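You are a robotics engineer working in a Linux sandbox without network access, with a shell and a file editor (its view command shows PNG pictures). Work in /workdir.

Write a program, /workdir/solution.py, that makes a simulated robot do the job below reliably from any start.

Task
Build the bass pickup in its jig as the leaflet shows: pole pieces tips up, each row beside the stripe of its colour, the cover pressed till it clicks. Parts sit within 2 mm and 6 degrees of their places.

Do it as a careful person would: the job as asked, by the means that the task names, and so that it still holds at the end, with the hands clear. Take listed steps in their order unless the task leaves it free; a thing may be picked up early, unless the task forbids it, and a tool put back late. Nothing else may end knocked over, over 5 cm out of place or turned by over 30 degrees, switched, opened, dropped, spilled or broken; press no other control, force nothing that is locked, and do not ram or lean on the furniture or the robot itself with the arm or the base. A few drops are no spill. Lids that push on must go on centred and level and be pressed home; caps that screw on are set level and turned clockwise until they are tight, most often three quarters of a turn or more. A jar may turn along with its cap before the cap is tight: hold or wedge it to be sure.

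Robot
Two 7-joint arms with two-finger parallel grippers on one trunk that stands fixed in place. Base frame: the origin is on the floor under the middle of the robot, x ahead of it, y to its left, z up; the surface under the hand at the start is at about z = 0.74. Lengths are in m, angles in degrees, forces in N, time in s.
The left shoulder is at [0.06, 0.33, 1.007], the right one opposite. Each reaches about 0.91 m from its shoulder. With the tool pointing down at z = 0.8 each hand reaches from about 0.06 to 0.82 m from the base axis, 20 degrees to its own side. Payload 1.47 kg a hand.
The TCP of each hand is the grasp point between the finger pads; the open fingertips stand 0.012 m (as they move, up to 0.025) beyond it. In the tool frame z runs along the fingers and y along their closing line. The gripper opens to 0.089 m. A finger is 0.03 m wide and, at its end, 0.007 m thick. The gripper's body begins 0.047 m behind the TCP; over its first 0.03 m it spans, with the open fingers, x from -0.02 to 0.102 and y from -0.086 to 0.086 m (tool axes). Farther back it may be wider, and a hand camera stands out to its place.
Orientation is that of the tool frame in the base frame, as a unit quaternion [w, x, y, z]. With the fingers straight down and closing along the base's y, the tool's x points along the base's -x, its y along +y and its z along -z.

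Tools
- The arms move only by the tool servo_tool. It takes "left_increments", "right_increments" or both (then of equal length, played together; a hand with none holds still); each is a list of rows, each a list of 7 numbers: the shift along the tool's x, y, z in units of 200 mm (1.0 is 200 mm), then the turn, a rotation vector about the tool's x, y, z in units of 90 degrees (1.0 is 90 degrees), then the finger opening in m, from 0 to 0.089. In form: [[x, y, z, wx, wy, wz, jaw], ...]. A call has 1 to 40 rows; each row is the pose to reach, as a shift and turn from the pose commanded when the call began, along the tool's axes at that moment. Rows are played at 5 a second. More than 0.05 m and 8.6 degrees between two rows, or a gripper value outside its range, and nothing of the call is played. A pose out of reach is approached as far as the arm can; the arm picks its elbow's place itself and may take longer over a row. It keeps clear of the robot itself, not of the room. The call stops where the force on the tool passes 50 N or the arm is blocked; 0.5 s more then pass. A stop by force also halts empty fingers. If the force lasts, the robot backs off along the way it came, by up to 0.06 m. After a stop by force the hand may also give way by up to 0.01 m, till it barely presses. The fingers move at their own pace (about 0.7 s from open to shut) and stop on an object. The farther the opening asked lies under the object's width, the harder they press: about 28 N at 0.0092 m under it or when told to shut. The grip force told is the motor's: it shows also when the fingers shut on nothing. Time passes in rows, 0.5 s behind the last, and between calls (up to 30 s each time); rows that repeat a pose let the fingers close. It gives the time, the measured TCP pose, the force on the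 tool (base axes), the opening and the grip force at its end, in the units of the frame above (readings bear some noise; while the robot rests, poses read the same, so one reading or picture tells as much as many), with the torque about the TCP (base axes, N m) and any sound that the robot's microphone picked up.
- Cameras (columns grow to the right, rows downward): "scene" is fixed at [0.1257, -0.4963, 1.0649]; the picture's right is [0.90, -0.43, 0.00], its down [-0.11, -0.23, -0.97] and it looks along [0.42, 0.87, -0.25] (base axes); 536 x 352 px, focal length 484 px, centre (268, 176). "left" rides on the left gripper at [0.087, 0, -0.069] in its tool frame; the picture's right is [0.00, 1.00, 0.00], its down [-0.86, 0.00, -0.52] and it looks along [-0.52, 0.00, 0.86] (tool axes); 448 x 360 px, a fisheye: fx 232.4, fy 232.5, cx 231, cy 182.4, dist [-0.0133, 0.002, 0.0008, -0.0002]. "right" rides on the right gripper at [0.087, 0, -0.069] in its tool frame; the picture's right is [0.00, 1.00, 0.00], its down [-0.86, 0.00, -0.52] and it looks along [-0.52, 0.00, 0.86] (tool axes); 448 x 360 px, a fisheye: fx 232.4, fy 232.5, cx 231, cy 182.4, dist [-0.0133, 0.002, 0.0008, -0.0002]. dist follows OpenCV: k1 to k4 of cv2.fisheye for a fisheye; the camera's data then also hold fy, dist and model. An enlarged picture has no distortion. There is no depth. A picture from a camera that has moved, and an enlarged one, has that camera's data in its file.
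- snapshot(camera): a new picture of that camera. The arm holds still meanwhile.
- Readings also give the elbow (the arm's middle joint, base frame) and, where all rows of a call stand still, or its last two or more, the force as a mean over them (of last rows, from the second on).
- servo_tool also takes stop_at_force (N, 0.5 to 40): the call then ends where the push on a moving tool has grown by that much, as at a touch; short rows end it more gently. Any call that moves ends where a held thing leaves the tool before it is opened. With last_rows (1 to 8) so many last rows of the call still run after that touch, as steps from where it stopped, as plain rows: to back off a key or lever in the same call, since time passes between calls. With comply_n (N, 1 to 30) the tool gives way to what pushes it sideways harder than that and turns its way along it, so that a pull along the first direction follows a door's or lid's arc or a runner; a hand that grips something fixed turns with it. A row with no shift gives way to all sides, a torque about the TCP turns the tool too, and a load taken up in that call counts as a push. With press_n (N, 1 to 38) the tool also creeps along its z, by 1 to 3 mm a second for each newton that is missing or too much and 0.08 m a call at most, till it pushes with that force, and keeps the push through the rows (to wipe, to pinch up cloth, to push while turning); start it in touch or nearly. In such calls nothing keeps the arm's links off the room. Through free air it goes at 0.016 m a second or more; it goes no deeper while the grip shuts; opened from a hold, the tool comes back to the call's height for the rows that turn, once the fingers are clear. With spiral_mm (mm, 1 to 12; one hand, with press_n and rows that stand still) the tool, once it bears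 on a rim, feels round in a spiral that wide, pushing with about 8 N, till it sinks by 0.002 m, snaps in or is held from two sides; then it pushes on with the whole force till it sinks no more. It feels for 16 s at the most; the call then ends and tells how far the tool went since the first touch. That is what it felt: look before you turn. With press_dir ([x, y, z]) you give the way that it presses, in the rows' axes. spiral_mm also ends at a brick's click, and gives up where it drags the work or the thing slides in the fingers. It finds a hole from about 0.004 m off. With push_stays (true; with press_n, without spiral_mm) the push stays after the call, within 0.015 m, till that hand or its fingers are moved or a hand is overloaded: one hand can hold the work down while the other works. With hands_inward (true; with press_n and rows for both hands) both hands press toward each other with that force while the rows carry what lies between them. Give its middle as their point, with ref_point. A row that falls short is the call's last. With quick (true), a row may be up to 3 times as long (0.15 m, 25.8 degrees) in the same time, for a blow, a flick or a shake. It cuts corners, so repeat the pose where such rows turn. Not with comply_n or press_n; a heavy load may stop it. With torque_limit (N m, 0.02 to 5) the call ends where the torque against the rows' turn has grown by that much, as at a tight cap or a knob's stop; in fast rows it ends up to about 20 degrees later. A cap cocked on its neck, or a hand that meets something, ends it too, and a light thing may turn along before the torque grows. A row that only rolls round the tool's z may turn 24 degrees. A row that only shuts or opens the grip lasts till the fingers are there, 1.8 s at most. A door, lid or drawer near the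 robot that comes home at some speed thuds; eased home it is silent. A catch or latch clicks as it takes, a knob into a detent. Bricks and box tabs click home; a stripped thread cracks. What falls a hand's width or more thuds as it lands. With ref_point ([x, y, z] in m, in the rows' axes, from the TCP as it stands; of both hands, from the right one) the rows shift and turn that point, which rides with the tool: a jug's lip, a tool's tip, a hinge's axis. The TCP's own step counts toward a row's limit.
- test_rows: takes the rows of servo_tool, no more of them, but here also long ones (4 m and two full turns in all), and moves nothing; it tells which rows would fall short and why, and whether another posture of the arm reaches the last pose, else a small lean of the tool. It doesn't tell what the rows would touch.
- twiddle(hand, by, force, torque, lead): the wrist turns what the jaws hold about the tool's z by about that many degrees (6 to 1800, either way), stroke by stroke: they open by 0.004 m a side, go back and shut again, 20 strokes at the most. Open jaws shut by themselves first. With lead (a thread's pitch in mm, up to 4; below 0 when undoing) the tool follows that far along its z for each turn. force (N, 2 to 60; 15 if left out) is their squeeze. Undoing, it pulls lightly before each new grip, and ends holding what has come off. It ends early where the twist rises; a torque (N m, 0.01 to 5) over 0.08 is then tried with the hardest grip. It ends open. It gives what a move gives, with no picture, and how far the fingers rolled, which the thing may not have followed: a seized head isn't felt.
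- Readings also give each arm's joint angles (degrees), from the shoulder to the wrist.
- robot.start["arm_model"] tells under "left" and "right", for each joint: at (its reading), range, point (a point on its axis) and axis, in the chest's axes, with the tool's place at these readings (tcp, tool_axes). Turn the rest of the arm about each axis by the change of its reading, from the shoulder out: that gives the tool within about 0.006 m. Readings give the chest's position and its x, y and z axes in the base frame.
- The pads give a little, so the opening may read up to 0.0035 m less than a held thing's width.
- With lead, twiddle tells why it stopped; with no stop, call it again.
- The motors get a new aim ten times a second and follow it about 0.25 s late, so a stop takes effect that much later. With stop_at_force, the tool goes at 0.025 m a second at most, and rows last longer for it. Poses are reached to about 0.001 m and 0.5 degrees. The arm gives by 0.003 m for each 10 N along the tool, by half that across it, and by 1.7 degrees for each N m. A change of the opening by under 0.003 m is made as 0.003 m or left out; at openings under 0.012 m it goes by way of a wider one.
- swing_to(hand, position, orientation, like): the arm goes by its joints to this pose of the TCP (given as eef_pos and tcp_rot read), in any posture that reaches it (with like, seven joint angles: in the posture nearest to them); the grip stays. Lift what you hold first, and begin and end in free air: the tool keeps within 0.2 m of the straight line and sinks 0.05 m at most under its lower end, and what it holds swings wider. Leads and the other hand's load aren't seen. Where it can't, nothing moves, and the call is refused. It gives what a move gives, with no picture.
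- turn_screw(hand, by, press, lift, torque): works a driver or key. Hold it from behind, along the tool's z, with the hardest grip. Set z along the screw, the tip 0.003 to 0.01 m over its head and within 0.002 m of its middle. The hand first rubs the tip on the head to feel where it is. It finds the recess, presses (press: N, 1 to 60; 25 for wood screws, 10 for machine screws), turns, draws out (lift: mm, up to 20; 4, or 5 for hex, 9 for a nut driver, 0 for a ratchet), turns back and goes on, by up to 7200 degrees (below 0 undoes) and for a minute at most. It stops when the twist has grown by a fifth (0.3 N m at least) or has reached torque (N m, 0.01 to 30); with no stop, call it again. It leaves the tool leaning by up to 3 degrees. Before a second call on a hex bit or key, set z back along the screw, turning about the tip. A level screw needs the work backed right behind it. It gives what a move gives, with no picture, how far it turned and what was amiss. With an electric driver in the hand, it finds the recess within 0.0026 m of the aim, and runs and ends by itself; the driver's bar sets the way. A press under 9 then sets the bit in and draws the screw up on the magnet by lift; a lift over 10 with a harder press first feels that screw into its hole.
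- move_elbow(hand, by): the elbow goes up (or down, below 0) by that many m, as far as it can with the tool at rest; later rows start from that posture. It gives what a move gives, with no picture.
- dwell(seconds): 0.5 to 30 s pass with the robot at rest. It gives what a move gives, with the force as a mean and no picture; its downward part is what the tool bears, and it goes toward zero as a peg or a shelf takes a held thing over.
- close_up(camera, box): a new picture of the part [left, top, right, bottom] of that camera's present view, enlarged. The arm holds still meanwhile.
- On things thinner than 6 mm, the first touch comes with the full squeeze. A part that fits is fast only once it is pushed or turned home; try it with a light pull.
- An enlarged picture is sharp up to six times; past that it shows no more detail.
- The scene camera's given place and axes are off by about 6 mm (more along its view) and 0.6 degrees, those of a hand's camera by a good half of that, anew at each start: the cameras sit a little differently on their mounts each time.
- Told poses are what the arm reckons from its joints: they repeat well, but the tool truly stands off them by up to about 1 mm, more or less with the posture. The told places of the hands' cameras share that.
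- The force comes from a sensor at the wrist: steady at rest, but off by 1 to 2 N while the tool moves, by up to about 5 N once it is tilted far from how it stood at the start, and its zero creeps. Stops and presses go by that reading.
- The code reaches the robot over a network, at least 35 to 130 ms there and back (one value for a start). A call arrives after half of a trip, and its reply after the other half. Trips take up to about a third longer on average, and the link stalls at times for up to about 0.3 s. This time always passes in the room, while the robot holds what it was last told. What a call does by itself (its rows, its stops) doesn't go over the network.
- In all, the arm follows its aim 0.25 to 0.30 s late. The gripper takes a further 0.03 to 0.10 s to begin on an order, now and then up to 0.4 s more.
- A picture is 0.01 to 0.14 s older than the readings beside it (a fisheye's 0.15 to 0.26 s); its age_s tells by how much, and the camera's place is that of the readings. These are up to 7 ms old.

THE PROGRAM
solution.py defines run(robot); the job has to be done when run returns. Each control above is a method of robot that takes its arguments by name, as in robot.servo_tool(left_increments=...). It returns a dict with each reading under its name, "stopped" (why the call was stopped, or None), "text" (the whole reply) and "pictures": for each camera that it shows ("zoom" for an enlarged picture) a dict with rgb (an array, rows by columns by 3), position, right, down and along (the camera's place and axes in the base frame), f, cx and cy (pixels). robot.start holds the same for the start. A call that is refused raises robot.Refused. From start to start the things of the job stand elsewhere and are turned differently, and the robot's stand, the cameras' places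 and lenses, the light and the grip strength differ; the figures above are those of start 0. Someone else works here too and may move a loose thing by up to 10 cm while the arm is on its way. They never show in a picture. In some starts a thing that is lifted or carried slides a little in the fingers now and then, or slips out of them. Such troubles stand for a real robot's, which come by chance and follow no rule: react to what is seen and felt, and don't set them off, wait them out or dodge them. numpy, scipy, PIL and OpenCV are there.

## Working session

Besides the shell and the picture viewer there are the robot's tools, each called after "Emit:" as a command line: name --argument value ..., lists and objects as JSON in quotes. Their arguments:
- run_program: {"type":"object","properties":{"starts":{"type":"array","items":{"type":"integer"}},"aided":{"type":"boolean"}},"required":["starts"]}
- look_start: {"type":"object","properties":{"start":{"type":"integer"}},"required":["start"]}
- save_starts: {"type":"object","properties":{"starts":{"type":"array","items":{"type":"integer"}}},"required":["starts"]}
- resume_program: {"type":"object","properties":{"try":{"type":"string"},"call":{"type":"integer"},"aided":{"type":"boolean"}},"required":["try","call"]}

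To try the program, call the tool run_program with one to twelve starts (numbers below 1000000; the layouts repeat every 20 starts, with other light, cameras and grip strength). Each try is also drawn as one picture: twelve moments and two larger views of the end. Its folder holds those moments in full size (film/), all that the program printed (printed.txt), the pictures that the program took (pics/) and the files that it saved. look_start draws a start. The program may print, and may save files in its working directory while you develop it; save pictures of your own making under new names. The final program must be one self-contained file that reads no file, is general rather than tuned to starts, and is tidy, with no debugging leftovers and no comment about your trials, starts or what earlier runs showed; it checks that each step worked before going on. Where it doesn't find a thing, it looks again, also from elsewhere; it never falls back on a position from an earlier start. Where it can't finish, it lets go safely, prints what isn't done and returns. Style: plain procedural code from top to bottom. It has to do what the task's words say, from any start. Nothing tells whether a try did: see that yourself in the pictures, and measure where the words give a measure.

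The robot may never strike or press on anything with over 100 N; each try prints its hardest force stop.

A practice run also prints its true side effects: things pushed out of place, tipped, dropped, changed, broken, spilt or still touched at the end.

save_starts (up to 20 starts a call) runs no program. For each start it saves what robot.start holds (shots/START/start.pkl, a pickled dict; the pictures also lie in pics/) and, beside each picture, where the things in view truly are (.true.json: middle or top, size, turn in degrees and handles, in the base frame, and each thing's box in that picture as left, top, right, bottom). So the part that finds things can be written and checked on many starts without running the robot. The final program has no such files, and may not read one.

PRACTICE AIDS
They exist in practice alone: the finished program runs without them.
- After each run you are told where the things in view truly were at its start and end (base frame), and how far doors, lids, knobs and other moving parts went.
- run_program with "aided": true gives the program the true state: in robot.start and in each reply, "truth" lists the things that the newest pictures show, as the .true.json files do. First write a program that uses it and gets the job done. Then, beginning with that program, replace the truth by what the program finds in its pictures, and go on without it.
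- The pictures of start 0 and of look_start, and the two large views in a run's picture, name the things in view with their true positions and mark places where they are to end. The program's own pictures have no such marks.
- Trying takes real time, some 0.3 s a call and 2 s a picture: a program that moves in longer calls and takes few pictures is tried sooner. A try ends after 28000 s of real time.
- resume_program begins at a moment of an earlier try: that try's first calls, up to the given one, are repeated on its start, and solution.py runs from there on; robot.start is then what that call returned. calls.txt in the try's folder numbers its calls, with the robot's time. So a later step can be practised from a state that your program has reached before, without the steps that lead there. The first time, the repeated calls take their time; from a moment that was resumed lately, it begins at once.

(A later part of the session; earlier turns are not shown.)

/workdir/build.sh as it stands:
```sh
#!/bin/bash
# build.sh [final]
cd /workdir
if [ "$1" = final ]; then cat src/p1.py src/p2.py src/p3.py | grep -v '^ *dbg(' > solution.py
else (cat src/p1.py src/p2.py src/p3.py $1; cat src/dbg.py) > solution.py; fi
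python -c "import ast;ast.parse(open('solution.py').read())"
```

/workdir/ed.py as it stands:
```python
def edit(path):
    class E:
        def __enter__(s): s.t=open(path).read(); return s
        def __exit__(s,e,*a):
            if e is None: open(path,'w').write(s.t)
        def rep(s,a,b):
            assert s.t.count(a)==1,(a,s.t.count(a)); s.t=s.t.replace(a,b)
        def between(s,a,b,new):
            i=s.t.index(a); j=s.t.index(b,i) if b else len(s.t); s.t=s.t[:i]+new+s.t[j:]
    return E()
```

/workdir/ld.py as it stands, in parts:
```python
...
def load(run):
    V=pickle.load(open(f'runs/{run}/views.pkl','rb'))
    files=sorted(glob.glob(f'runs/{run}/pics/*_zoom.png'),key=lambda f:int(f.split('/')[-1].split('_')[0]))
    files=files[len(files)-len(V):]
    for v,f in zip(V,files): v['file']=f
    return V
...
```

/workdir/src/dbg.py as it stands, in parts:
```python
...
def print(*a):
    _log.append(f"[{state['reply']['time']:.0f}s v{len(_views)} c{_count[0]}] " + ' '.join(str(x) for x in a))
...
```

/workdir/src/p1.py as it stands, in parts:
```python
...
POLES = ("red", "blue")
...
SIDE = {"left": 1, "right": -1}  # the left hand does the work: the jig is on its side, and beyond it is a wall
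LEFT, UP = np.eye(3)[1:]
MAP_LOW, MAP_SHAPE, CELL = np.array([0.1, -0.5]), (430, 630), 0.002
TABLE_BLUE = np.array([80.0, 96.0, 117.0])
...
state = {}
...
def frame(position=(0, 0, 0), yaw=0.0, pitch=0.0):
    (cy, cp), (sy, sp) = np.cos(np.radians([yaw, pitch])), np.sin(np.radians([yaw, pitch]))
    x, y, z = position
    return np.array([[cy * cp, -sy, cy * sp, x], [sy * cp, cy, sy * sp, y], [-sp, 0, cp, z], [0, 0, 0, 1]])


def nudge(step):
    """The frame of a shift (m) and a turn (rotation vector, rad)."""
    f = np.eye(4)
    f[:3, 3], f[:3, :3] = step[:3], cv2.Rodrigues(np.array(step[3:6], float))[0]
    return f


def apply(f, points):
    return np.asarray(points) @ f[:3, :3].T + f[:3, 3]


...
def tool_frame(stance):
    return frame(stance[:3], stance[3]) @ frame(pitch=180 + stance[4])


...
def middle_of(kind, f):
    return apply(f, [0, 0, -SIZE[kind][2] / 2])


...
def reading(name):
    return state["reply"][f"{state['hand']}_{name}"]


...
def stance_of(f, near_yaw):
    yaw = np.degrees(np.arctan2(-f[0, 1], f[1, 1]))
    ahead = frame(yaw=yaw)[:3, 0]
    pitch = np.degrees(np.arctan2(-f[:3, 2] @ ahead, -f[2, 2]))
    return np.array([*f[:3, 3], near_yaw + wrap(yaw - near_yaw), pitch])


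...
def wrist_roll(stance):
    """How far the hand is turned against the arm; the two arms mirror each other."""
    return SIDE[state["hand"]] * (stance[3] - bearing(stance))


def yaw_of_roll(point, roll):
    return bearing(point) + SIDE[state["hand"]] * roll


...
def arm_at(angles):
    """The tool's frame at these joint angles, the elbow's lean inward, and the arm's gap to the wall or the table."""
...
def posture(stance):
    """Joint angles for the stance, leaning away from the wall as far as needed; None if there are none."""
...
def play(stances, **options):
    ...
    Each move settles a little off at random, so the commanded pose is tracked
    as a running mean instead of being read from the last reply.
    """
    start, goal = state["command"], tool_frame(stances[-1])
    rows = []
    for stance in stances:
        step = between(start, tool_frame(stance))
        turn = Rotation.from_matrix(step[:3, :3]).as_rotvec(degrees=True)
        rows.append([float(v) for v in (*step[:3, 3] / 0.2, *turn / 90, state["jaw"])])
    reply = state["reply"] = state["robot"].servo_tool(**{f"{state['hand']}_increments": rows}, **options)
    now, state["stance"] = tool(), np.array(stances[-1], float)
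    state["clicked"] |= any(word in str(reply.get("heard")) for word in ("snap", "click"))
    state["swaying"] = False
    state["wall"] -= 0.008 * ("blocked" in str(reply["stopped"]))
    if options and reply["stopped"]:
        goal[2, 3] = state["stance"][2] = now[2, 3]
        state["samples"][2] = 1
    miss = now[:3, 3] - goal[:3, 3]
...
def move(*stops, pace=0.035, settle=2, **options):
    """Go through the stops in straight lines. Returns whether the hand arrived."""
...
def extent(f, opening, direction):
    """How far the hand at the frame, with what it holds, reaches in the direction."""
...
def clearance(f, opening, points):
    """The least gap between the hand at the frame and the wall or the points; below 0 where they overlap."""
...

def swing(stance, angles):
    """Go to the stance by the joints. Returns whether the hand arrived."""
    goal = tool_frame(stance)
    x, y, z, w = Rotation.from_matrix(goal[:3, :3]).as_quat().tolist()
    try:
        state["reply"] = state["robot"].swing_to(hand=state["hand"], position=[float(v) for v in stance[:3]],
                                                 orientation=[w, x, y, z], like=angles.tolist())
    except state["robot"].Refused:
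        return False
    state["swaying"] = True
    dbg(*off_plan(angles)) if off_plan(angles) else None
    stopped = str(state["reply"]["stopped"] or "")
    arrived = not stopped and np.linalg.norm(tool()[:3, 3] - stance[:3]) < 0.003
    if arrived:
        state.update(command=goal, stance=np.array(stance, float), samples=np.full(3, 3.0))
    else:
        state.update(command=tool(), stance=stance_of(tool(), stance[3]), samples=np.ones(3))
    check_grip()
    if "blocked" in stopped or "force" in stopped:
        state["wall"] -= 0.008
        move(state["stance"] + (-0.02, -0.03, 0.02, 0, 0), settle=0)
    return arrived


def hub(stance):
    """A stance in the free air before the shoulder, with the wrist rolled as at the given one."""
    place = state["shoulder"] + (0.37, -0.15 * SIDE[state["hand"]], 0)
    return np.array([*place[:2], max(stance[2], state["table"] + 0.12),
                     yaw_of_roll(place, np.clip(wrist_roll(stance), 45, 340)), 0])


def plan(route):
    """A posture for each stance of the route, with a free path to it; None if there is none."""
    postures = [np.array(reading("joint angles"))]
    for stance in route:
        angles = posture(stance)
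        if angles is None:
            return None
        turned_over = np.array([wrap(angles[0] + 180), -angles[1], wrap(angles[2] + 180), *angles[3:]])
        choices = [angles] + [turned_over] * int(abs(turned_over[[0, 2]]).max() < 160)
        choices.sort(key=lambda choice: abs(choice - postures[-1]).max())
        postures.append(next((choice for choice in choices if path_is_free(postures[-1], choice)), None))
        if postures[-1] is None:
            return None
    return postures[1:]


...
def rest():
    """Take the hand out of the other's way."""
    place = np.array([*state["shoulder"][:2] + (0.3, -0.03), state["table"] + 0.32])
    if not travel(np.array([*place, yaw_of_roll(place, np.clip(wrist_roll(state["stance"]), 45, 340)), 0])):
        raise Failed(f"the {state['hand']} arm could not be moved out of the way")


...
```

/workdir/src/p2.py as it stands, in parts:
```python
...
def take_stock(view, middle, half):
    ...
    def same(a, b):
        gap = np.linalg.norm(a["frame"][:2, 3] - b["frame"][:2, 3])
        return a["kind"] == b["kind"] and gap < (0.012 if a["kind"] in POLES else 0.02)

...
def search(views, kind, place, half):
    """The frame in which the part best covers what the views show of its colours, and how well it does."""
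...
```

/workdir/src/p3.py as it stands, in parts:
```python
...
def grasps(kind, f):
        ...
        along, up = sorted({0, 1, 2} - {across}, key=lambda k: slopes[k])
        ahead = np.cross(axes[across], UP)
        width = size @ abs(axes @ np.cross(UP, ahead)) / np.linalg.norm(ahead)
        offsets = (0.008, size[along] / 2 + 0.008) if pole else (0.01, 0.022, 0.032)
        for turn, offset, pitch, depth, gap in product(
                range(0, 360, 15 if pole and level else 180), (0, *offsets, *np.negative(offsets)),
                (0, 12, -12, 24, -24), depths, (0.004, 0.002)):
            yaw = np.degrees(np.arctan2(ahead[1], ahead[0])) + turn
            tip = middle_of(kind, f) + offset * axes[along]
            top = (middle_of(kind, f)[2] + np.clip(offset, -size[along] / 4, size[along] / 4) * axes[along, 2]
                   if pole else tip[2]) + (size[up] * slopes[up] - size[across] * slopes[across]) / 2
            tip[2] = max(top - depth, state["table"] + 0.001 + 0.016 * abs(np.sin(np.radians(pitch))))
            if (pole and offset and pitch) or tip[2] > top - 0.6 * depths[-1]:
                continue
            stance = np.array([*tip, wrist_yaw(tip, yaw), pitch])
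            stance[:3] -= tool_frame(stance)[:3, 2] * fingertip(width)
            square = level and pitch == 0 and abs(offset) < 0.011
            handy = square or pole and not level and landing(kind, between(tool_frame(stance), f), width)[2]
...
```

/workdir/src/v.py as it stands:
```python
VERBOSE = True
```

```bash
cd /workdir && cat > t_70.py <<'EOF'
import pickle,sys
exec(open('src/p1.py').read()); exec(open('src/p2.py').read()); exec(open('src/p3.py').read())
np.set_printoptions(precision=3,suppress=True,linewidth=200)
state.update(pickle.load(open('runs/030_start8/state.pkl','rb')))
print(state['table'], state['wall'], state['leaflet'])
def pts(angles):
    arm,f,out=state['arm'],state['chest'],[]
    for point,axis,turn in zip(arm['point'],arm['axis'],np.radians(np.array(angles)-arm['at'])):
        step=nudge([0,0,0,*axis*turn]); step[:3,3]=point-step[:3,:3]@point; f=f@step
        out.append([*apply(f,point),*f[:3,:3]@axis])
    return np.array(out)
a=np.array([-18.7, 0.0, 10.6, 119.1, 33.3, 51.7, -99.9])
print(pts(a)); f,l,g=arm_at(a); print(f,l,g); state['jaw']=0.03; print(clearance(f,0.03,state['tall']))
first=np.array([43.0, 24.3, -32.6, 112.0, 17.2, 48.3, -88.8]); last=posture(np.array([0.5241,0.4124,0.8392,90.9648,0]))
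print(last)
for last in (last,np.array([-119,-39,102,123,47,57,-132.])):
  for x in np.linspace(first,last,11):
    f,l,g=arm_at(x); print(np.round(x),f[:3,3],round(g,3),round(clearance(f,0.03,state['tall']),3),round(-extent(f,0.03,-UP)-state['table']-0.038,3))
EOF
python t_70.py
```

```text
0.7408330901930099 0.48 (array([[ 0.374, -0.035, -0.927,  0.775],
       [ 0.013,  0.999, -0.032,  0.23 ],
       [ 0.927,  0.   ,  0.375,  0.866],
       [ 0.   ,  0.   ,  0.   ,  1.   ]]), array([0.135, 0.22 , 0.004]))
[[ 0.06   0.33   1.007  0.     0.    -1.   ]
 [ 0.06   0.33   1.007 -0.321  0.947  0.   ]
 [ 0.06   0.33   1.3   -0.    -0.    -1.   ]
 [ 0.112  0.337  1.3   -0.141  0.99   0.   ]
 [ 0.445  0.385  1.201 -0.865 -0.123  0.486]
 [ 0.445  0.385  1.201 -0.383  0.79  -0.48 ]
 [ 0.54   0.382  1.122 -0.281  0.395  0.875]]
[[ 0.225 -0.933  0.281  0.582]
 [-0.859 -0.327 -0.395  0.323]
 [ 0.46  -0.152 -0.875  0.991]
 [ 0.     0.     0.     1.   ]] 0.0009793158624600005 -0.007450894424900434
-0.01881658554017207
[  62.649   45.951  -81.21   122.532   53.426   62.195 -136.031]
[ 43.  24. -33. 112.  17.  48. -89.] [0.579 0.211 0.838] 0.097 0.05 0.034
[ 45.  26. -37. 113.  21.  50. -94.] [0.57  0.236 0.823] 0.104 0.05 0.018
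[ 47.  29. -42. 114.  24.  51. -98.] [0.561 0.261 0.811] 0.112 0.05 0.006
[  49.   31.  -47.  115.   28.   52. -103.] [0.552 0.285 0.804] 0.104 0.05 -0.002
[  51.   33.  -52.  116.   32.   54. -108.] [0.545 0.307 0.799] 0.089 0.05 -0.007
[  53.   35.  -57.  117.   35.   55. -112.] [0.538 0.328 0.798] 0.075 0.05 -0.008
[  55.   37.  -62.  118.   39.   57. -117.] [0.532 0.348 0.8  ] 0.062 0.05 -0.006
[  57.   39.  -67.  119.   43.   58. -122.] [0.528 0.367 0.806] 0.051 0.05 -0.0
[  59.   42.  -71.  120.   46.   59. -127.] [0.525 0.384 0.814] 0.042 0.039 0.009
[  61.   44.  -76.  121.   50.   61. -131.] [0.524 0.399 0.825] 0.034 0.024 0.021
[  63.   46.  -81.  123.   53.   62. -136.] [0.524 0.412 0.839] 0.027 0.011 0.036
[ 43.  24. -33. 112.  17.  48. -89.] [0.579 0.211 0.838] 0.097 0.05 0.034
[ 27.  18. -19. 113.  20.  49. -93.] [0.581 0.218 0.867] 0.053 0.05 0.061
[ 11.  12.  -6. 114.  23.  50. -97.] [0.587 0.23  0.914] 0.02 0.05 0.105
[  -6.    5.    8.  115.   26.   51. -102.] [0.59  0.246 0.967] 0.004 0.05 0.156
[ -22.   -1.   21.  116.   29.   52. -106.] [0.587 0.264 1.016] 0.006 0.05 0.203
[ -38.   -7.   35.  118.   32.   53. -110.] [0.582 0.279 1.05 ] 0.026 0.05 0.236
[ -54.  -14.   48.  119.   35.   54. -115.] [0.576 0.293 1.06 ] 0.045 0.05 0.247
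[ -70.  -20.   62.  120.   38.   54. -119.] [0.574 0.309 1.043] 0.055 0.05 0.231
[ -87.  -26.   75.  121.   41.   55. -123.] [0.57  0.335 0.998] 0.058 0.05 0.188
[-103.  -33.   89.  122.   44.   56. -128.] [0.559 0.372 0.93 ] 0.047 0.05 0.122
[-119.  -39.  102.  123.   47.   57. -132.] [0.527 0.417 0.844] 0.018 0.007 0.041
```

View /workdir/runs/030_start8/film.png

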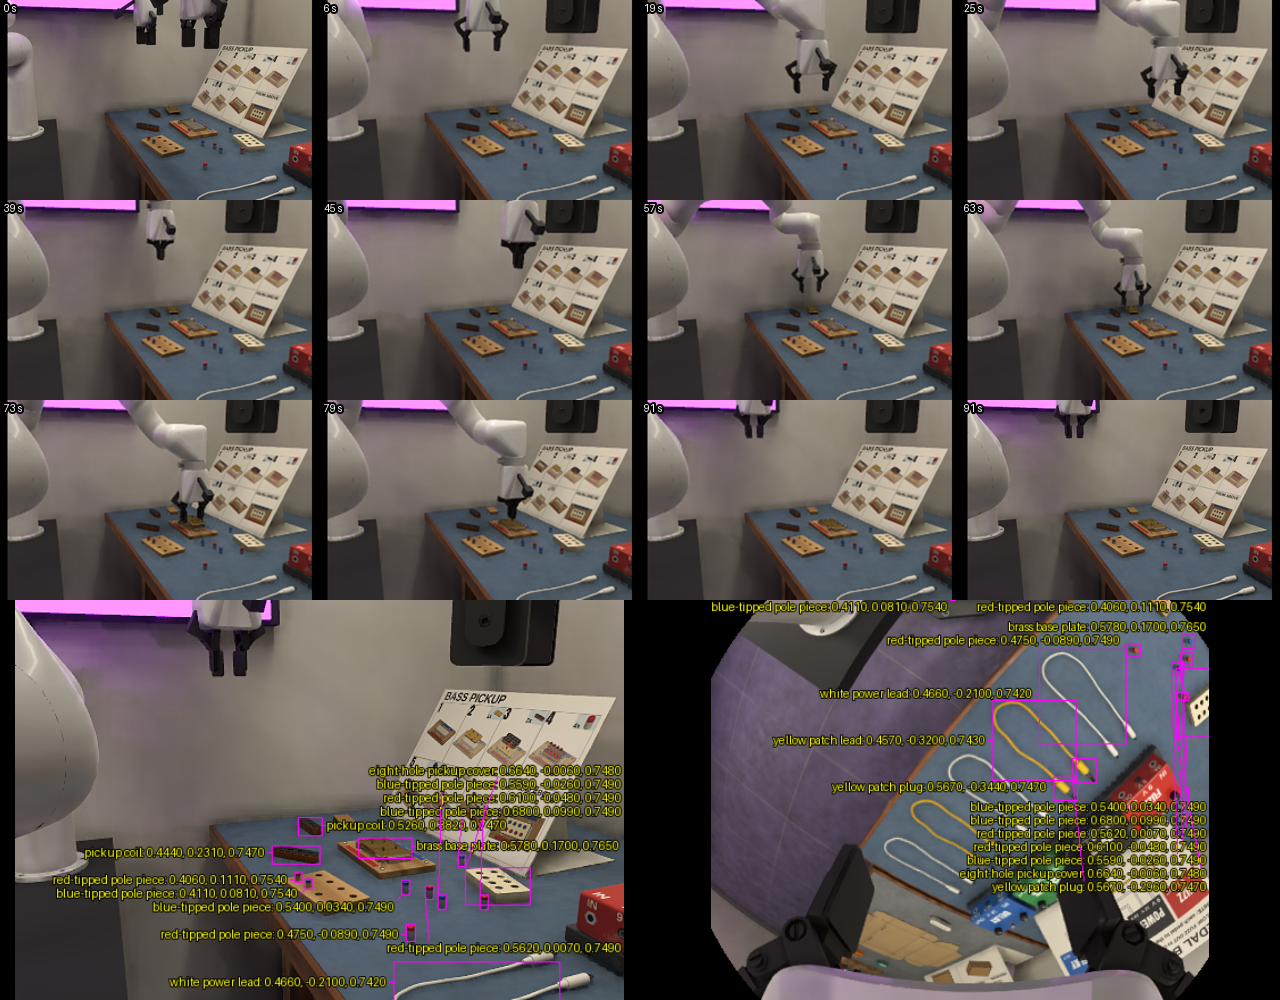

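```bash
cd /workdir && python - <<'EOF'
from ed import edit
with edit('src/p1.py') as e:
    e.rep('''def swing(stance, angles):
    """Go to the stance by the joints. Returns whether the hand arrived."""
    goal = tool_frame(stance)
''','''def swing(stance, angles, is_retreat=False):
    """Go to the stance by the joints, and back if something is in the way. Returns whether the hand arrived."""
    goal, before = tool_frame(stance), (state["stance"], np.array(reading("joint angles")))
''')
    e.rep('''    if "blocked" in stopped or "force" in stopped:
        state["wall"] -= 0.008
        move(state["stance"] + (-0.02, -0.03, 0.02, 0, 0), settle=0)
''','''    if ("blocked" in stopped or "force" in stopped) and not is_retreat:
        state["wall"] -= 0.008
        swing(*before, is_retreat=True)
''')
    e.rep('''        choices = [angles] + [turned_over] * int(abs(turned_over[[0, 2]]).max() < 160)
''','''        choices = [angles] + [turned_over] * int(postures[-1][1] < 0 and abs(turned_over[[0, 2]]).max() < 160)
''')
    e.rep('''        rows.append([float(v) for v in (*step[:3, 3] / 0.2, *turn / 90, state["jaw"])])
''','''        shares = [1] if rows else np.linspace(0, 1, int(np.linalg.norm(turn) / 8) + 2)[1:]
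        rows += [[float(v) for v in (*share * step[:3, 3] / 0.2, *share * turn / 90, state["jaw"])] for share in shares]
''')
with edit('src/p3.py') as e:
    e.rep('''            tip = middle_of(kind, f) + offset * axes[along]
''','''            tip = middle_of(kind, f) + offset * apply(frame(yaw=turn % 180), axes[along])
''')
EOF
./build.sh src/v.py
```

```text
(no output)
```

Emit:
run_program --starts '[8,13,14,15,17,18]'

```text
start 8: the program ran to its end; ended at 437 s after 376 calls; force stops 0; side effects: none; picture: runs/031_start8/film.png
truly, at the start (base frame, m): brass base plate middle [0.605, 0.388, 0.757], turned -99.0 degrees; pickup coil middle [0.526, 0.382, 0.747], turned -89.0 degrees; pickup coil middle [0.444, 0.231, 0.747], turned 129.0 degrees; red-tipped pole piece middle [0.406, 0.111, 0.754], turned -81.0 degrees; blue-tipped pole piece middle [0.411, 0.081, 0.754], turned -81.0 degrees; blue-tipped pole piece middle [0.54, 0.034, 0.749], turned -7.0 degrees; red-tipped pole piece middle [0.475, -0.089, 0.749], turned -85.0 degrees; blue-tipped pole piece middle [0.68, 0.099, 0.749], turned -92.0 degrees; red-tipped pole piece middle [0.562, 0.007, 0.749], turned 140.0 degrees; red-tipped pole piece middle [0.61, -0.048, 0.749], turned 174.0 degrees; blue-tipped pole piece middle [0.559, -0.026, 0.749], turned 71.0 degrees; eight-hole pickup cover middle [0.664, -0.006, 0.748], turned 79.0 degrees; white power lead middle [0.466, -0.21, 0.742]; magnet block middle [0.431, 0.069, 0.745], turned -81.0 degrees; white power plug middle [0.577, -0.186, 0.745], turned 90.0 degrees; small cork block middle [0.605, 0.388, 0.746], turned -99.0 degrees
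truly, at the end (base frame, m): brass base plate middle [0.579, 0.17, 0.765], turned -90.0 degrees; pickup coil middle [0.567, 0.17, 0.77], turned -90.0 degrees; pickup coil middle [0.59, 0.17, 0.77], turned 90.0 degrees; red-tipped pole piece middle [0.568, 0.18, 0.772], turned -63.0 degrees; blue-tipped pole piece middle [0.59, 0.16, 0.772], turned -56.0 degrees; blue-tipped pole piece middle [0.59, 0.142, 0.772], turned 11.0 degrees; red-tipped pole piece middle [0.567, 0.198, 0.772], turned -56.0 degrees; blue-tipped pole piece middle [0.59, 0.179, 0.772], turned -78.0 degrees; red-tipped pole piece middle [0.568, 0.161, 0.772], turned 150.0 degrees; red-tipped pole piece middle [0.567, 0.141, 0.772], turned -111.0 degrees; blue-tipped pole piece middle [0.591, 0.198, 0.772], turned 101.0 degrees; eight-hole pickup cover middle [0.579, 0.17, 0.771], turned 90.0 degrees; small cork block middle [0.605, 0.388, 0.746], turned -99.0 degrees; magnet block middle [0.431, 0.069, 0.745], turned -81.0 degrees; pickup leaflet middle [0.819, 0.225, 0.873], turned -88.0 degrees; yellow patch lead middle [0.457, -0.32, 0.743]

start 13: the program ran to its end; ended at 423 s after 375 calls; force stops 0; side effects: none; picture: runs/031_start13/film.png
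truly, at the start (base frame, m): brass base plate middle [0.606, 0.335, 0.757], turned -116.0 degrees; pickup coil middle [0.417, 0.395, 0.747], turned 84.0 degrees; pickup coil middle [0.511, 0.332, 0.747], turned -91.0 degrees; red-tipped pole piece middle [0.345, 0.098, 0.749], turned -102.0 degrees; blue-tipped pole piece middle [0.384, 0.029, 0.749], turned 100.0 degrees; blue-tipped pole piece middle [0.43, -0.015, 0.754], turned -90.0 degrees; red-tipped pole piece middle [0.52, -0.022, 0.749], turned -173.0 degrees; blue-tipped pole piece middle [0.344, 0.13, 0.749], turned -4.0 degrees; red-tipped pole piece middle [0.377, 0.097, 0.749], turned 37.0 degrees; red-tipped pole piece middle [0.382, -0.032, 0.749], turned 69.0 degrees; blue-tipped pole piece middle [0.517, -0.065, 0.749], turned 25.0 degrees; eight-hole pickup cover middle [0.608, 0.007, 0.748], turned -66.0 degrees; magnet block middle [0.448, 0.0, 0.745], turned -90.0 degrees; white power lead middle [0.416, -0.21, 0.742]; white power plug middle [0.527, -0.186, 0.745], turned 90.0 degrees; white power plug middle [0.527, -0.234, 0.745], turned 90.0 degrees
truly, at the end (base frame, m): brass base plate middle [0.527, 0.17, 0.765], turned -90.0 degrees; pickup coil middle [0.539, 0.171, 0.77], turned 90.0 degrees; pickup coil middle [0.516, 0.17, 0.77], turned -90.0 degrees; red-tipped pole piece middle [0.516, 0.142, 0.772], turned -79.0 degrees; blue-tipped pole piece middle [0.539, 0.18, 0.772], turned 126.0 degrees; blue-tipped pole piece middle [0.539, 0.161, 0.772], turned -55.0 degrees; red-tipped pole piece middle [0.516, 0.199, 0.772], turned -144.0 degrees; blue-tipped pole piece middle [0.54, 0.142, 0.772], turned 28.0 degrees; red-tipped pole piece middle [0.516, 0.161, 0.772],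 turned 102.0 degrees; red-tipped pole piece middle [0.516, 0.18, 0.772], turned 116.0 degrees; blue-tipped pole piece middle [0.539, 0.199, 0.772], turned 57.0 degrees; eight-hole pickup cover middle [0.527, 0.17, 0.771], turned -90.0 degrees; magnet block middle [0.447, 0.0, 0.745], turned -90.0 degrees; pickup leaflet middle [0.815, 0.149, 0.873], turned -77.0 degrees; yellow patch lead middle [0.406, -0.32, 0.743]; yellow patch plug middle [0.517, -0.344, 0.747], turned 90.0 degrees

start 14: the program ran to its end; ended at 466 s after 404 calls; force stops 0; side effects: none; picture: runs/031_start14/film.png
truly, at the start (base frame, m): brass base plate middle [0.636, 0.434, 0.757], turned -90.0 degrees; pickup coil middle [0.639, 0.535, 0.747], turned 144.0 degrees; pickup coil middle [0.481, 0.356, 0.747], turned 79.0 degrees; red-tipped pole piece middle [0.508, 0.235, 0.749], turned 155.0 degrees; blue-tipped pole piece middle [0.407, 0.107, 0.749], turned -91.0 degrees; blue-tipped pole piece middle [0.56, 0.005, 0.749], turned 44.0 degrees; red-tipped pole piece middle [0.394, 0.158, 0.749], turned -32.0 degrees; blue-tipped pole piece middle [0.385, 0.275, 0.749], turned 174.0 degrees; red-tipped pole piece middle [0.599, 0.13, 0.749], turned -24.0 degrees; red-tipped pole piece middle [0.48, 0.086, 0.754], turned -170.0 degrees; blue-tipped pole piece middle [0.492, -0.042, 0.749], turned -50.0 degrees; eight-hole pickup cover middle [0.621, 0.052, 0.748], turned -84.0 degrees; white power lead middle [0.466, -0.11, 0.742]; magnet block middle [0.498, 0.1, 0.745], turned -90.0 degrees; white power plug middle [0.577, -0.086, 0.745], turned 90.0 degrees; yellow patch lead middle [0.456, -0.22, 0.743]
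truly, at the end (base frame, m): brass base plate middle [0.578, 0.271, 0.765], turned -90.0 degrees; pickup coil middle [0.591, 0.271, 0.77], turned -90.0 degrees; pickup coil middle [0.567, 0.271, 0.77], turned 90.0 degrees; red-tipped pole piece middle [0.567, 0.242, 0.772], turned 151.0 degrees; blue-tipped pole piece middle [0.591, 0.242, 0.772], turned -58.0 degrees; blue-tipped pole piece middle [0.591, 0.261, 0.772], turned 77.0 degrees; red-tipped pole piece middle [0.567, 0.299, 0.772], turned -11.0 degrees; blue-tipped pole piece middle [0.591, 0.3, 0.772], turned 170.0 degrees; red-tipped pole piece middle [0.567, 0.28, 0.772], turned -11.0 degrees; red-tipped pole piece middle [0.567, 0.261, 0.772], turned -152.0 degrees; blue-tipped pole piece middle [0.591, 0.281, 0.772], turned -11.0 degrees; eight-hole pickup cover middle [0.578, 0.271, 0.771], turned -90.0 degrees; yellow patch lead middle [0.456, -0.22, 0.743]; white power plug middle [0.577, -0.305, 0.745], turned 90.0 degrees; yellow patch plug middle [0.567, -0.244, 0.747], turned 90.0 degrees; magnet block middle [0.497, 0.101, 0.745], turned -90.0 degrees

start 15: the program ran to its end; ended at 516 s after 429 calls; force stops 0; side effects: none; picture: runs/031_start15/film.png
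truly, at the start (base frame, m): brass base plate middle [0.585, 0.376, 0.757], turned -88.0 degrees; pickup coil middle [0.587, 0.251, 0.747], turned -105.0 degrees; pickup coil middle [0.43, 0.365, 0.747], turned -129.0 degrees; red-tipped pole piece middle [0.38, 0.095, 0.754], turned -90.0 degrees; blue-tipped pole piece middle [0.333, 0.138, 0.749], turned 119.0 degrees; blue-tipped pole piece middle [0.527, -0.063, 0.749], turned 48.0 degrees; red-tipped pole piece middle [0.311, 0.029, 0.749], turned 15.0 degrees; blue-tipped pole piece middle [0.359, 0.218, 0.749], turned 144.0 degrees; red-tipped pole piece middle [0.299, 0.145, 0.749], turned 158.0 degrees; blue-tipped pole piece middle [0.479, 0.036, 0.749], turned 101.0 degrees; eight-hole pickup cover middle [0.551, 0.032, 0.748], turned -122.0 degrees; magnet block middle [0.398, 0.05, 0.745], turned -90.0 degrees; white power plug middle [0.477, -0.136, 0.745], turned 90.0 degrees; white power plug middle [0.477, -0.184, 0.745], turned 90.0 degrees; white power lead middle [0.366, -0.16, 0.742]; pickup leaflet middle [0.733, 0.115, 0.873], turned -90.0 degrees
truly, at the end (base frame, m): brass base plate middle [0.479, 0.22, 0.765], turned -90.0 degrees; pickup coil middle [0.467, 0.22, 0.77], turned -90.0 degrees; pickup coil middle [0.491, 0.22, 0.77], turned -90.0 degrees; red-tipped pole piece middle [0.468, 0.229, 0.772], turned -56.0 degrees; blue-tipped pole piece middle [0.491, 0.191, 0.772], turned 147.0 degrees; blue-tipped pole piece middle [0.491, 0.249, 0.772], turned 79.0 degrees; red-tipped pole piece middle [0.468, 0.21, 0.772], turned 57.0 degrees; blue-tipped pole piece middle [0.49, 0.23, 0.772], turned 160.0 degrees; red-tipped pole piece middle [0.467, 0.248, 0.772], turned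 17.0 degrees; red-tipped pole piece middle [0.468, 0.191, 0.772], turned -155.0 degrees; blue-tipped pole piece middle [0.491, 0.211, 0.772], turned 126.0 degrees; eight-hole pickup cover middle [0.479, 0.22, 0.771], turned -90.0 degrees; yellow patch lead middle [0.356, -0.27, 0.743]; yellow patch plug middle [0.467, -0.294, 0.747], turned 90.0 degrees; white power plug middle [0.477, -0.355, 0.745], turned 90.0 degrees; yellow patch plug middle [0.467, -0.246, 0.747], turned 90.0 degrees

start 17: the program ran to its end; ended at 484 s after 420 calls; force stops 0; side effects: none; picture: runs/031_start17/film.png
truly, at the start (base frame, m): brass base plate middle [0.504, 0.459, 0.757], turned -110.0 degrees; pickup coil middle [0.38, 0.353, 0.747], turned -48.0 degrees; pickup coil middle [0.373, 0.517, 0.747], turned -51.0 degrees; red-tipped pole piece middle [0.36, 0.261, 0.749], turned -109.0 degrees; blue-tipped pole piece middle [0.324, 0.218, 0.749], turned -62.0 degrees; blue-tipped pole piece middle [0.281, 0.121, 0.749], turned 31.0 degrees; red-tipped pole piece middle [0.308, 0.051, 0.749], turned 62.0 degrees; blue-tipped pole piece middle [0.374, 0.188, 0.749], turned -60.0 degrees; red-tipped pole piece middle [0.608, 0.131, 0.749], turned 156.0 degrees; red-tipped pole piece middle [0.373, 0.032, 0.749], turned 145.0 degrees; blue-tipped pole piece middle [0.422, -0.031, 0.749], turned -101.0 degrees; eight-hole pickup cover middle [0.525, 0.096, 0.748], turned -88.0 degrees; white power plug middle [0.477, -0.086, 0.745], turned 90.0 degrees; magnet block middle [0.398, 0.1, 0.745], turned -90.0 degrees; white power plug middle [0.477, -0.134, 0.745], turned 90.0 degrees; white power lead middle [0.366, -0.11, 0.742]
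truly, at the end (base frame, m): brass base plate middle [0.479, 0.27, 0.765], turned -90.0 degrees; pickup coil middle [0.467, 0.27, 0.77], turned -90.0 degrees; pickup coil middle [0.491, 0.27, 0.77], turned -90.0 degrees; red-tipped pole piece middle [0.467, 0.298, 0.772], turned -103.0 degrees; blue-tipped pole piece middle [0.49, 0.279, 0.772], turned -51.0 degrees; blue-tipped pole piece middle [0.491, 0.26, 0.772], turned 78.0 degrees; red-tipped pole piece middle [0.467, 0.28, 0.772], turned 102.0 degrees; blue-tipped pole piece middle [0.49, 0.298, 0.772], turned -46.0 degrees; red-tipped pole piece middle [0.467, 0.261, 0.772], turned -161.0 degrees; red-tipped pole piece middle [0.467, 0.241, 0.772], turned 152.0 degrees; blue-tipped pole piece middle [0.491, 0.241, 0.772], turned -76.0 degrees; eight-hole pickup cover middle [0.479, 0.27, 0.771], turned -90.0 degrees; white power plug middle [0.477, -0.305, 0.745], turned 90.0 degrees; yellow patch lead middle [0.356, -0.22, 0.743]; yellow patch plug middle [0.467, -0.244, 0.747], turned 90.0 degrees; pedal board middle [0.589, -0.33, 0.782], turned -90.0 degrees

start 18: the program ran to its end; ended at 458 s after 377 calls; force stops 0; side effects: none; picture: runs/031_start18/film.png
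truly, at the start (base frame, m): brass base plate middle [0.551, 0.32, 0.757], turned -95.0 degrees; pickup coil middle [0.394, 0.117, 0.747], turned 41.0 degrees; pickup coil middle [0.466, 0.319, 0.747], turned -62.0 degrees; red-tipped pole piece middle [0.351, 0.054, 0.749], turned -153.0 degrees; blue-tipped pole piece middle [0.338, 0.018, 0.749], turned -104.0 degrees; blue-tipped pole piece middle [0.419, -0.094, 0.749], turned 66.0 degrees; red-tipped pole piece middle [0.522, -0.063, 0.749], turned -41.0 degrees; blue-tipped pole piece middle [0.466, 0.045, 0.754], turned -90.0 degrees; red-tipped pole piece middle [0.402, 0.002, 0.749], turned 125.0 degrees; red-tipped pole piece middle [0.379, -0.035, 0.749], turned -74.0 degrees; blue-tipped pole piece middle [0.496, -0.019, 0.749], turned 31.0 degrees; eight-hole pickup cover middle [0.608, -0.021, 0.748], turned 25.0 degrees; small cork block middle [0.551, 0.32, 0.746], turned -95.0 degrees; white power plug middle [0.527, -0.186, 0.745], turned 90.0 degrees; magnet block middle [0.448, 0.0, 0.745], turned -90.0 degrees; white power plug middle [0.527, -0.234, 0.745], turned 90.0 degrees
truly, at the end (base frame, m): brass base plate middle [0.528, 0.17, 0.765], turned -90.0 degrees; pickup coil middle [0.54, 0.17, 0.77], turned 91.0 degrees; pickup coil middle [0.517, 0.17, 0.77], turned -90.0 degrees; red-tipped pole piece middle [0.517, 0.179, 0.772], turned -123.0 degrees; blue-tipped pole piece middle [0.541, 0.16, 0.772], turned -57.0 degrees; blue-tipped pole piece middle [0.54, 0.179, 0.772], turned 108.0 degrees; red-tipped pole piece middle [0.517, 0.198, 0.772], turned -11.0 degrees; blue-tipped pole piece middle [0.54, 0.198, 0.772], turned -56.0 degrees; red-tipped pole piece middle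 [0.517, 0.142, 0.772], turned -146.0 degrees; red-tipped pole piece middle [0.517, 0.16, 0.772], turned -33.0 degrees; blue-tipped pole piece middle [0.541, 0.141, 0.772], turned 124.0 degrees; eight-hole pickup cover middle [0.528, 0.17, 0.771], turned 90.0 degrees; small cork block middle [0.551, 0.32, 0.746], turned -95.0 degrees; magnet block middle [0.448, 0.0, 0.745], turned -90.0 degrees; pickup leaflet middle [0.806, 0.227, 0.873], turned -91.0 degrees; yellow patch lead middle [0.407, -0.32, 0.743]
```

```bash
cd /workdir && python dg.py 031 150 | head -70
```

```text
== 031_start8
  [126s v24 c104] first look coil [0.456 0.217 0.754] moved 0.019 [0.444 0.231 0.753] share 0.87
  [140s v26 c116] held coil 0.003 change [ 1.196 -0.274 -1.963] [-0.933 -0.663 -0.143] share 0.94
  [435s v62 c373] cover felt 0.5
  [437s v63 c376] DONE
  [437s v63 c376] NO ROUTE [ 0.359 0.3 1.060 97.105 0. ]
  [437s v63 c376] Not done: clearing up; the left arm could not be moved out of the way.
  [437s v63 c376] real 748 views 63
== 031_start13
  [244s v41 c214] second look [-0.306 -0.456 -0.531] height -1.8 share 1.0
  [420s v62 c372] cover felt 0.2
  [423s v63 c375] DONE
  [423s v63 c375] NO ROUTE [ 0.36 0.299 1.060 98.359 0. ]
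  [423s v63 c375] Not done: clearing up; the left arm could not be moved out of the way.
  [423s v63 c375] real 691 views 63
== 031_start14
  [145s v25 c113] set aside coil [0.448 0.24 0.740] pitch 12 True dz 0.362
  [377s v57 c326] down blue 1 touched True left 14.6 xy [ 0.697 -0.587] F [-0.4, 0.5, -0.3]
  [381s v58 c330] down blue 2 touched True left 13.7 xy [-0.205 0.183] F [-1.3, -0.9, 0.6]
  [385s v59 c334] down blue 3 touched True left 4.2 xy [ 0.107 -0.783] F [-0.7, 0.5, 0.2]
  [461s v67 c400] cover felt 0.5
  [463s v68 c403] DONE
  [466s v68 c404] real 802 views 68
== 031_start15
  [71s v17 c55] LOST plate 0.042 [0.584 0.409 0.840]
  [81s v19 c64] NO ROUTE [ 0.647 0.379 0.890 270. 0. ]
  [104s v24 c79] hunt fit [584.5 417.3 752.7] tilt 13 yaw -91
  [123s v24 c90] set aside plate [0.336 0.288 0.740] pitch -13 False dz -0.452
  [146s v27 c110] held plate 0.003 change [ 0.987 -0.248 -1.851] [-0.626 0.249 -0.022] share 0.93
  [277s v44 c224] down red 1 touched True left 3.8 xy [ 0.313 -0.143] F [-0.1, 0.1, 0.1]
  [510s v72 c425] cover felt 0.5
  [512s v73 c428] DONE
  [516s v73 c429] real 796 views 73
== 031_start17
  [252s v41 c220] set aside red [0.384 0.272 0.740] pitch 0 True dz 0.127
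  [351s v55 c310] second look [-0.587 -0.948 -1.471] height -4.9 share 0.0
  [385s v63 c336] hunt fit [308.6 57.7 749.8] tilt 0 yaw 0
  [478s v72 c416] cover felt 0.8
  [480s v73 c419] DONE
  [484s v73 c420] real 803 views 73
== 031_start18
  [95s v20 c74] first look coil [0.473 0.301 0.753] moved 0.019 [0.464 0.318 0.753] share 0.85
  [110s v22 c86] held coil 0.003 change [ 0.446 0.01 -2.528] [-0.357 -0.585 -0.038] share 0.98
  [344s v51 c281] down blue 1 touched True left 4.5 xy [-0.033 -0.106] F [-0.7, 0.1, 0.2]
  [456s v63 c374] cover felt 0.4
  [458s v64 c377] DONE
  [458s v64 c377] NO ROUTE [ 0.359 0.3 1.060 98.818 0. ]
  [458s v64 c377] Not done: clearing up; the left arm could not be moved out of the way.
  [458s v64 c377] real 763 views 64
```

```bash
cd /workdir && cat > t_70.py <<'EOF'
import pickle,sys,re,glob
exec(open('src/p1.py').read()); exec(open('src/p2.py').read()); exec(open('src/p3.py').read())
np.set_printoptions(precision=3,suppress=True,linewidth=200)
for run in ('031_start8','031_start13','031_start18','031_start17','029_start5','029_start4','029_start0'):
    state.update(pickle.load(open(f'runs/{run}/state.pkl','rb')))
    l=[l for l in open(f'runs/{run}/log.txt') if ' dwell ' in l][-1]
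    J=np.array(eval(re.search(r'J (\[[^]]*\])',l).group(1))); state['reply']={'left_joint angles':J}
    st=stance_of(arm_at(J)[0],90); out=[]
    for dx,dy,z in ((0.3,-0.03,0.32),(0.33,-0.06,0.2),(0.33,-0.03,0.2),(0.36,-0.05,0.22),(0.3,-0.08,0.2),(0.36,-0.08,0.25)):
        place=np.array([*state['shoulder'][:2]+(dx,dy),state['table']+z]); goal=np.array([*place,yaw_of_roll(place,np.clip(wrist_roll(st),45,340)),0])
        p=plan([goal]); q=p or plan([hub(goal),goal])
        out.append(('D' if p else 'H' if q else '-')+str(np.round(posture(goal)[:3]).astype(int)))
    print(run,state['wall'],*out)
EOF
python t_70.py
```

```text
031_start8 0.488 -[-29 -39  24] D[ 155   29 -148] D[ 151   30 -149] D[ 147   26 -143] D[ 165   34 -153] D[ 151   26 -144]
031_start13 0.488 -[-29 -39  24] D[ 155   29 -148] D[ 151   30 -149] D[ 147   26 -143] D[ 165   34 -153] D[ 151   26 -144]
031_start18 0.488 -[-28 -39  24] D[ 155   29 -148] D[ 151   30 -149] D[ 147   25 -143] D[ 165   34 -153] D[ 151   26 -144]
031_start17 0.5880000000000001 D[-29 -39  24] D[ 155   29 -148] D[ 151   30 -149] D[ 147   26 -143] D[ 165   34 -153] D[ 151   26 -144]
029_start5 0.488 D[-29 -39  24] D[ 155   29 -148] D[ 151   30 -149] D[ 147   25 -143] D[ 165   34 -153] D[ 151   26 -144]
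029_start4 0.48 -[-29 -39  24] D[ 155   29 -148] D[ 151   30 -149] D[ 147   26 -143] D[ 165   34 -153] D[ 151   26 -144]
029_start0 0.5880000000000001 D[-28 -39  24] D[ 155   29 -148] D[ 151   30 -149] D[ 147   25 -143] D[ 165   34 -153] D[ 151   26 -144]
```

```bash
cd /workdir && python - <<'EOF'
from ed import edit
with edit('src/p1.py') as e:
    e.rep('''    place = np.array([*state["shoulder"][:2] + (0.3, -0.03), state["table"] + 0.32])
''','''    place = np.array([*state["shoulder"][:2], state["table"]]) + REST[state["hand"]]
''')
    e.rep('''LEFT, UP = np.eye(3)[1:]
''','''REST = {"left": (0.36, -0.05, 0.22), "right": (0.3, -0.03, 0.32)}  # from the table under the shoulder
LEFT, UP = np.eye(3)[1:]
''')
with edit('src/p2.py') as e:
    e.rep('(0.012 if a["kind"] in POLES else 0.02)','(0.012 if a["kind"] in POLES else 0.022)')
EOF
cat src/d.py; ./build.sh src/d.py
```

```text
VERBOSE = True
DROPS = 1
SEED = 1
```

Emit:
run_program --starts '[3,6,12,16]' --aided true

```text
start 3: the program ran to its end; ended at 1188 s after 858 calls; force stops 0; side effects: none; picture: runs/032_start3/film.png
truly, at the start (base frame, m): brass base plate middle [0.619, 0.348, 0.757], turned -119.0 degrees; pickup coil middle [0.415, 0.409, 0.747], turned -119.0 degrees; pickup coil middle [0.452, 0.158, 0.747], turned 20.0 degrees; red-tipped pole piece middle [0.446, 0.104, 0.749], turned -7.0 degrees; blue-tipped pole piece middle [0.48, 0.015, 0.754], turned -90.0 degrees; blue-tipped pole piece middle [0.579, -0.097, 0.749], turned 152.0 degrees; red-tipped pole piece middle [0.417, 0.021, 0.749], turned 1.0 degrees; blue-tipped pole piece middle [0.516, 0.045, 0.754], turned -90.0 degrees; red-tipped pole piece middle [0.406, 0.057, 0.749], turned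 -48.0 degrees; red-tipped pole piece middle [0.567, -0.045, 0.749], turned -27.0 degrees; blue-tipped pole piece middle [0.43, -0.131, 0.749], turned -167.0 degrees; eight-hole pickup cover middle [0.648, -0.007, 0.748], turned -60.0 degrees; magnet block middle [0.498, 0.0, 0.745], turned -90.0 degrees; white power lead middle [0.466, -0.21, 0.742]; white power plug middle [0.577, -0.186, 0.745], turned 90.0 degrees; white power plug middle [0.577, -0.234, 0.745], turned 90.0 degrees
truly, at the end (base frame, m): brass base plate middle [0.579, 0.171, 0.765], turned -90.0 degrees; pickup coil middle [0.567, 0.171, 0.77], turned -90.0 degrees; pickup coil middle [0.591, 0.171, 0.77], turned 90.0 degrees; red-tipped pole piece middle [0.567, 0.199, 0.772], turned 168.0 degrees; blue-tipped pole piece middle [0.591, 0.2, 0.772], turned -56.0 degrees; blue-tipped pole piece middle [0.591, 0.181, 0.772], turned -101.0 degrees; red-tipped pole piece middle [0.567, 0.143, 0.772], turned 32.0 degrees; blue-tipped pole piece middle [0.591, 0.161, 0.772], turned 149.0 degrees; red-tipped pole piece middle [0.567, 0.18, 0.772], turned -123.0 degrees; red-tipped pole piece middle [0.567, 0.161, 0.772], turned 8.0 degrees; blue-tipped pole piece middle [0.691, -0.151, 0.745], turned 124.0 degrees; eight-hole pickup cover middle [0.648, -0.007, 0.748], turned -60.0 degrees; small cork block middle [0.619, 0.348, 0.746], turned -119.0 degrees; yellow patch lead middle [0.456, -0.32, 0.743]; magnet block middle [0.498, 0.0, 0.745], turned -90.0 degrees; white power lead middle [0.466, -0.21, 0.742]

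start 6: the program ran to its end; ended at 1368 s after 1046 calls; force stops 0; side effects: none; picture: runs/032_start6/film.png
truly, at the start (base frame, m): brass base plate middle [0.658, 0.403, 0.757], turned -82.0 degrees; pickup coil middle [0.408, 0.296, 0.747], turned 174.0 degrees; pickup coil middle [0.57, 0.394, 0.747], turned 105.0 degrees; red-tipped pole piece middle [0.476, 0.184, 0.749], turned 97.0 degrees; blue-tipped pole piece middle [0.525, 0.121, 0.749], turned -152.0 degrees; blue-tipped pole piece middle [0.577, 0.1, 0.749], turned 122.0 degrees; red-tipped pole piece middle [0.643, -0.024, 0.749], turned 135.0 degrees; blue-tipped pole piece middle [0.495, 0.248, 0.749], turned 30.0 degrees; red-tipped pole piece middle [0.512, 0.218, 0.749], turned 9.0 degrees; red-tipped pole piece middle [0.508, 0.031, 0.754], turned -89.0 degrees; blue-tipped pole piece middle [0.414, 0.161, 0.749], turned 84.0 degrees; eight-hole pickup cover middle [0.651, 0.075, 0.748], turned -76.0 degrees; white power lead middle [0.466, -0.16, 0.742]; white power plug middle [0.577, -0.136, 0.745], turned 90.0 degrees; magnet block middle [0.49, 0.046, 0.745], turned -89.0 degrees; white power plug middle [0.577, -0.184, 0.745], turned 90.0 degrees
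truly, at the end (base frame, m): brass base plate middle [0.578, 0.221, 0.765], turned -90.0 degrees; pickup coil middle [0.567, 0.221, 0.77], turned 90.0 degrees; pickup coil middle [0.59, 0.221, 0.77], turned 91.0 degrees; red-tipped pole piece middle [0.567, 0.249, 0.772], turned 112.0 degrees; blue-tipped pole piece middle [0.591, 0.193, 0.772], turned -114.0 degrees; blue-tipped pole piece middle [0.59, 0.211, 0.772], turned 168.0 degrees; red-tipped pole piece middle [0.568, 0.23, 0.772], turned 124.0 degrees; blue-tipped pole piece middle [0.59, 0.249, 0.772], turned 34.0 degrees; red-tipped pole piece middle [0.567, 0.192, 0.772], turned 21.0 degrees; red-tipped pole piece middle [0.568, 0.211, 0.772], turned -54.0 degrees; blue-tipped pole piece middle [0.59, 0.23, 0.772], turned -18.0 degrees; eight-hole pickup cover middle [0.578, 0.221, 0.771], turned -89.0 degrees; magnet block middle [0.49, 0.046, 0.745], turned -89.0 degrees; small cork block middle [0.658, 0.403, 0.746], turned -82.0 degrees; yellow patch lead middle [0.456, -0.27, 0.743]; yellow patch plug middle [0.567, -0.294, 0.747], turned 90.0 degrees

start 12: the program ran to its end; ended at 248 s after 188 calls; force stops 0; side effects: none; picture: runs/032_start12/film.png
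truly, at the start (base frame, m): brass base plate middle [0.552, 0.346, 0.757], turned -60.0 degrees; pickup coil middle [0.351, 0.459, 0.747], turned -26.0 degrees; pickup coil middle [0.301, 0.259, 0.747], turned -32.0 degrees; red-tipped pole piece middle [0.289, 0.081, 0.754], turned -77.0 degrees; blue-tipped pole piece middle [0.354, 0.154, 0.749], turned -117.0 degrees; blue-tipped pole piece middle [0.302, 0.023, 0.754], turned -77.0 degrees; red-tipped pole piece middle [0.47, 0.071, 0.749], turned -97.0 degrees; blue-tipped pole piece middle [0.513, 0.169, 0.749], turned 83.0 degrees; red-tipped pole piece middle [0.534, 0.205, 0.749], turned -126.0 degrees; red-tipped pole piece middle [0.462, 0.037, 0.749], turned -45.0 degrees; blue-tipped pole piece middle [0.444, -0.003, 0.749], turned 30.0 degrees; eight-hole pickup cover middle [0.551, 0.02, 0.748], turned 68.0 degrees; magnet block middle [0.316, 0.041, 0.745], turned -77.0 degrees; white power plug middle [0.427, -0.136, 0.745], turned 90.0 degrees; white power lead middle [0.316, -0.16, 0.742]; white power plug middle [0.427, -0.184, 0.745], turned 90.0 degrees
truly, at the end (base frame, m): brass base plate middle [0.507, 0.333, 0.745], turned -61.0 degrees; pickup coil middle [0.351, 0.459, 0.747], turned -26.0 degrees; pickup coil middle [0.301, 0.259, 0.747], turned -32.0 degrees; red-tipped pole piece middle [0.289, 0.081, 0.754], turned -77.0 degrees; blue-tipped pole piece middle [0.354, 0.154, 0.749], turned -117.0 degrees; blue-tipped pole piece middle [0.302, 0.023, 0.754], turned -77.0 degrees; red-tipped pole piece middle [0.47, 0.071, 0.749], turned -97.0 degrees; blue-tipped pole piece middle [0.513, 0.169, 0.749], turned 83.0 degrees; red-tipped pole piece middle [0.534, 0.205,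 0.749], turned -126.0 degrees; red-tipped pole piece middle [0.462, 0.037, 0.749], turned -45.0 degrees; blue-tipped pole piece middle [0.444, -0.003, 0.749], turned 30.0 degrees; eight-hole pickup cover middle [0.551, 0.02, 0.748], turned 68.0 degrees; small cork block middle [0.552, 0.346, 0.746], turned -60.0 degrees; white power plug middle [0.427, -0.355, 0.745], turned 90.0 degrees; yellow patch plug middle [0.417, -0.294, 0.747], turned 90.0 degrees; yellow patch lead middle [0.306, -0.27, 0.743]

start 16: the program crashed; ended at 1553 s after 1140 calls; force stops 0; side effects: none; picture: runs/032_start16/film.png
truly, at the start (base frame, m): brass base plate middle [0.462, 0.388, 0.757], turned -107.0 degrees; pickup coil middle [0.25, 0.209, 0.747], turned -91.0 degrees; pickup coil middle [0.276, 0.338, 0.747], turned -3.0 degrees; red-tipped pole piece middle [0.338, 0.128, 0.749], turned 135.0 degrees; blue-tipped pole piece middle [0.526, 0.098, 0.749], turned 42.0 degrees; blue-tipped pole piece middle [0.303, -0.048, 0.749], turned -171.0 degrees; red-tipped pole piece middle [0.412, -0.089, 0.749], turned 163.0 degrees; blue-tipped pole piece middle [0.276, 0.135, 0.749], turned 70.0 degrees; red-tipped pole piece middle [0.366, 0.015, 0.754], turned -90.0 degrees; red-tipped pole piece middle [0.512, 0.129, 0.749], turned -57.0 degrees; blue-tipped pole piece middle [0.442, -0.124, 0.749], turned 13.0 degrees; eight-hole pickup cover middle [0.53, -0.053, 0.748], turned 170.0 degrees; magnet block middle [0.348, 0.0, 0.745], turned -90.0 degrees; white power plug middle [0.427, -0.186, 0.745], turned 90.0 degrees; white power plug middle [0.427, -0.234, 0.745], turned 90.0 degrees; white power lead middle [0.316, -0.21, 0.742]
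truly, at the end (base frame, m): brass base plate middle [0.429, 0.17, 0.765], turned -90.0 degrees; pickup coil middle [0.416, 0.17, 0.77], turned -90.0 degrees; pickup coil middle [0.44, 0.17, 0.77], turned -90.0 degrees; red-tipped pole piece middle [0.417, 0.198, 0.772], turned 169.0 degrees; blue-tipped pole piece middle [0.336, 0.174, 0.745], turned -98.0 degrees; blue-tipped pole piece middle [0.303, -0.048, 0.749], turned -171.0 degrees; red-tipped pole piece middle [0.416, 0.179, 0.772], turned -146.0 degrees; blue-tipped pole piece middle [0.44, 0.141, 0.772], turned 99.0 degrees; red-tipped pole piece middle [0.416, 0.16, 0.772], turned -13.0 degrees; red-tipped pole piece middle [0.416, 0.141, 0.772], turned 146.0 degrees; blue-tipped pole piece middle [0.441, 0.161, 0.772], turned 78.0 degrees; eight-hole pickup cover middle [0.53, -0.053, 0.748], turned 170.0 degrees; magnet block middle [0.348, 0.0, 0.745], turned -90.0 degrees; yellow patch plug middle [0.417, -0.344, 0.747], turned 90.0 degrees; yellow patch plug middle [0.417, -0.296, 0.747], turned 90.0 degrees; yellow patch lead middle [0.307, -0.32, 0.743]
too many calls
```

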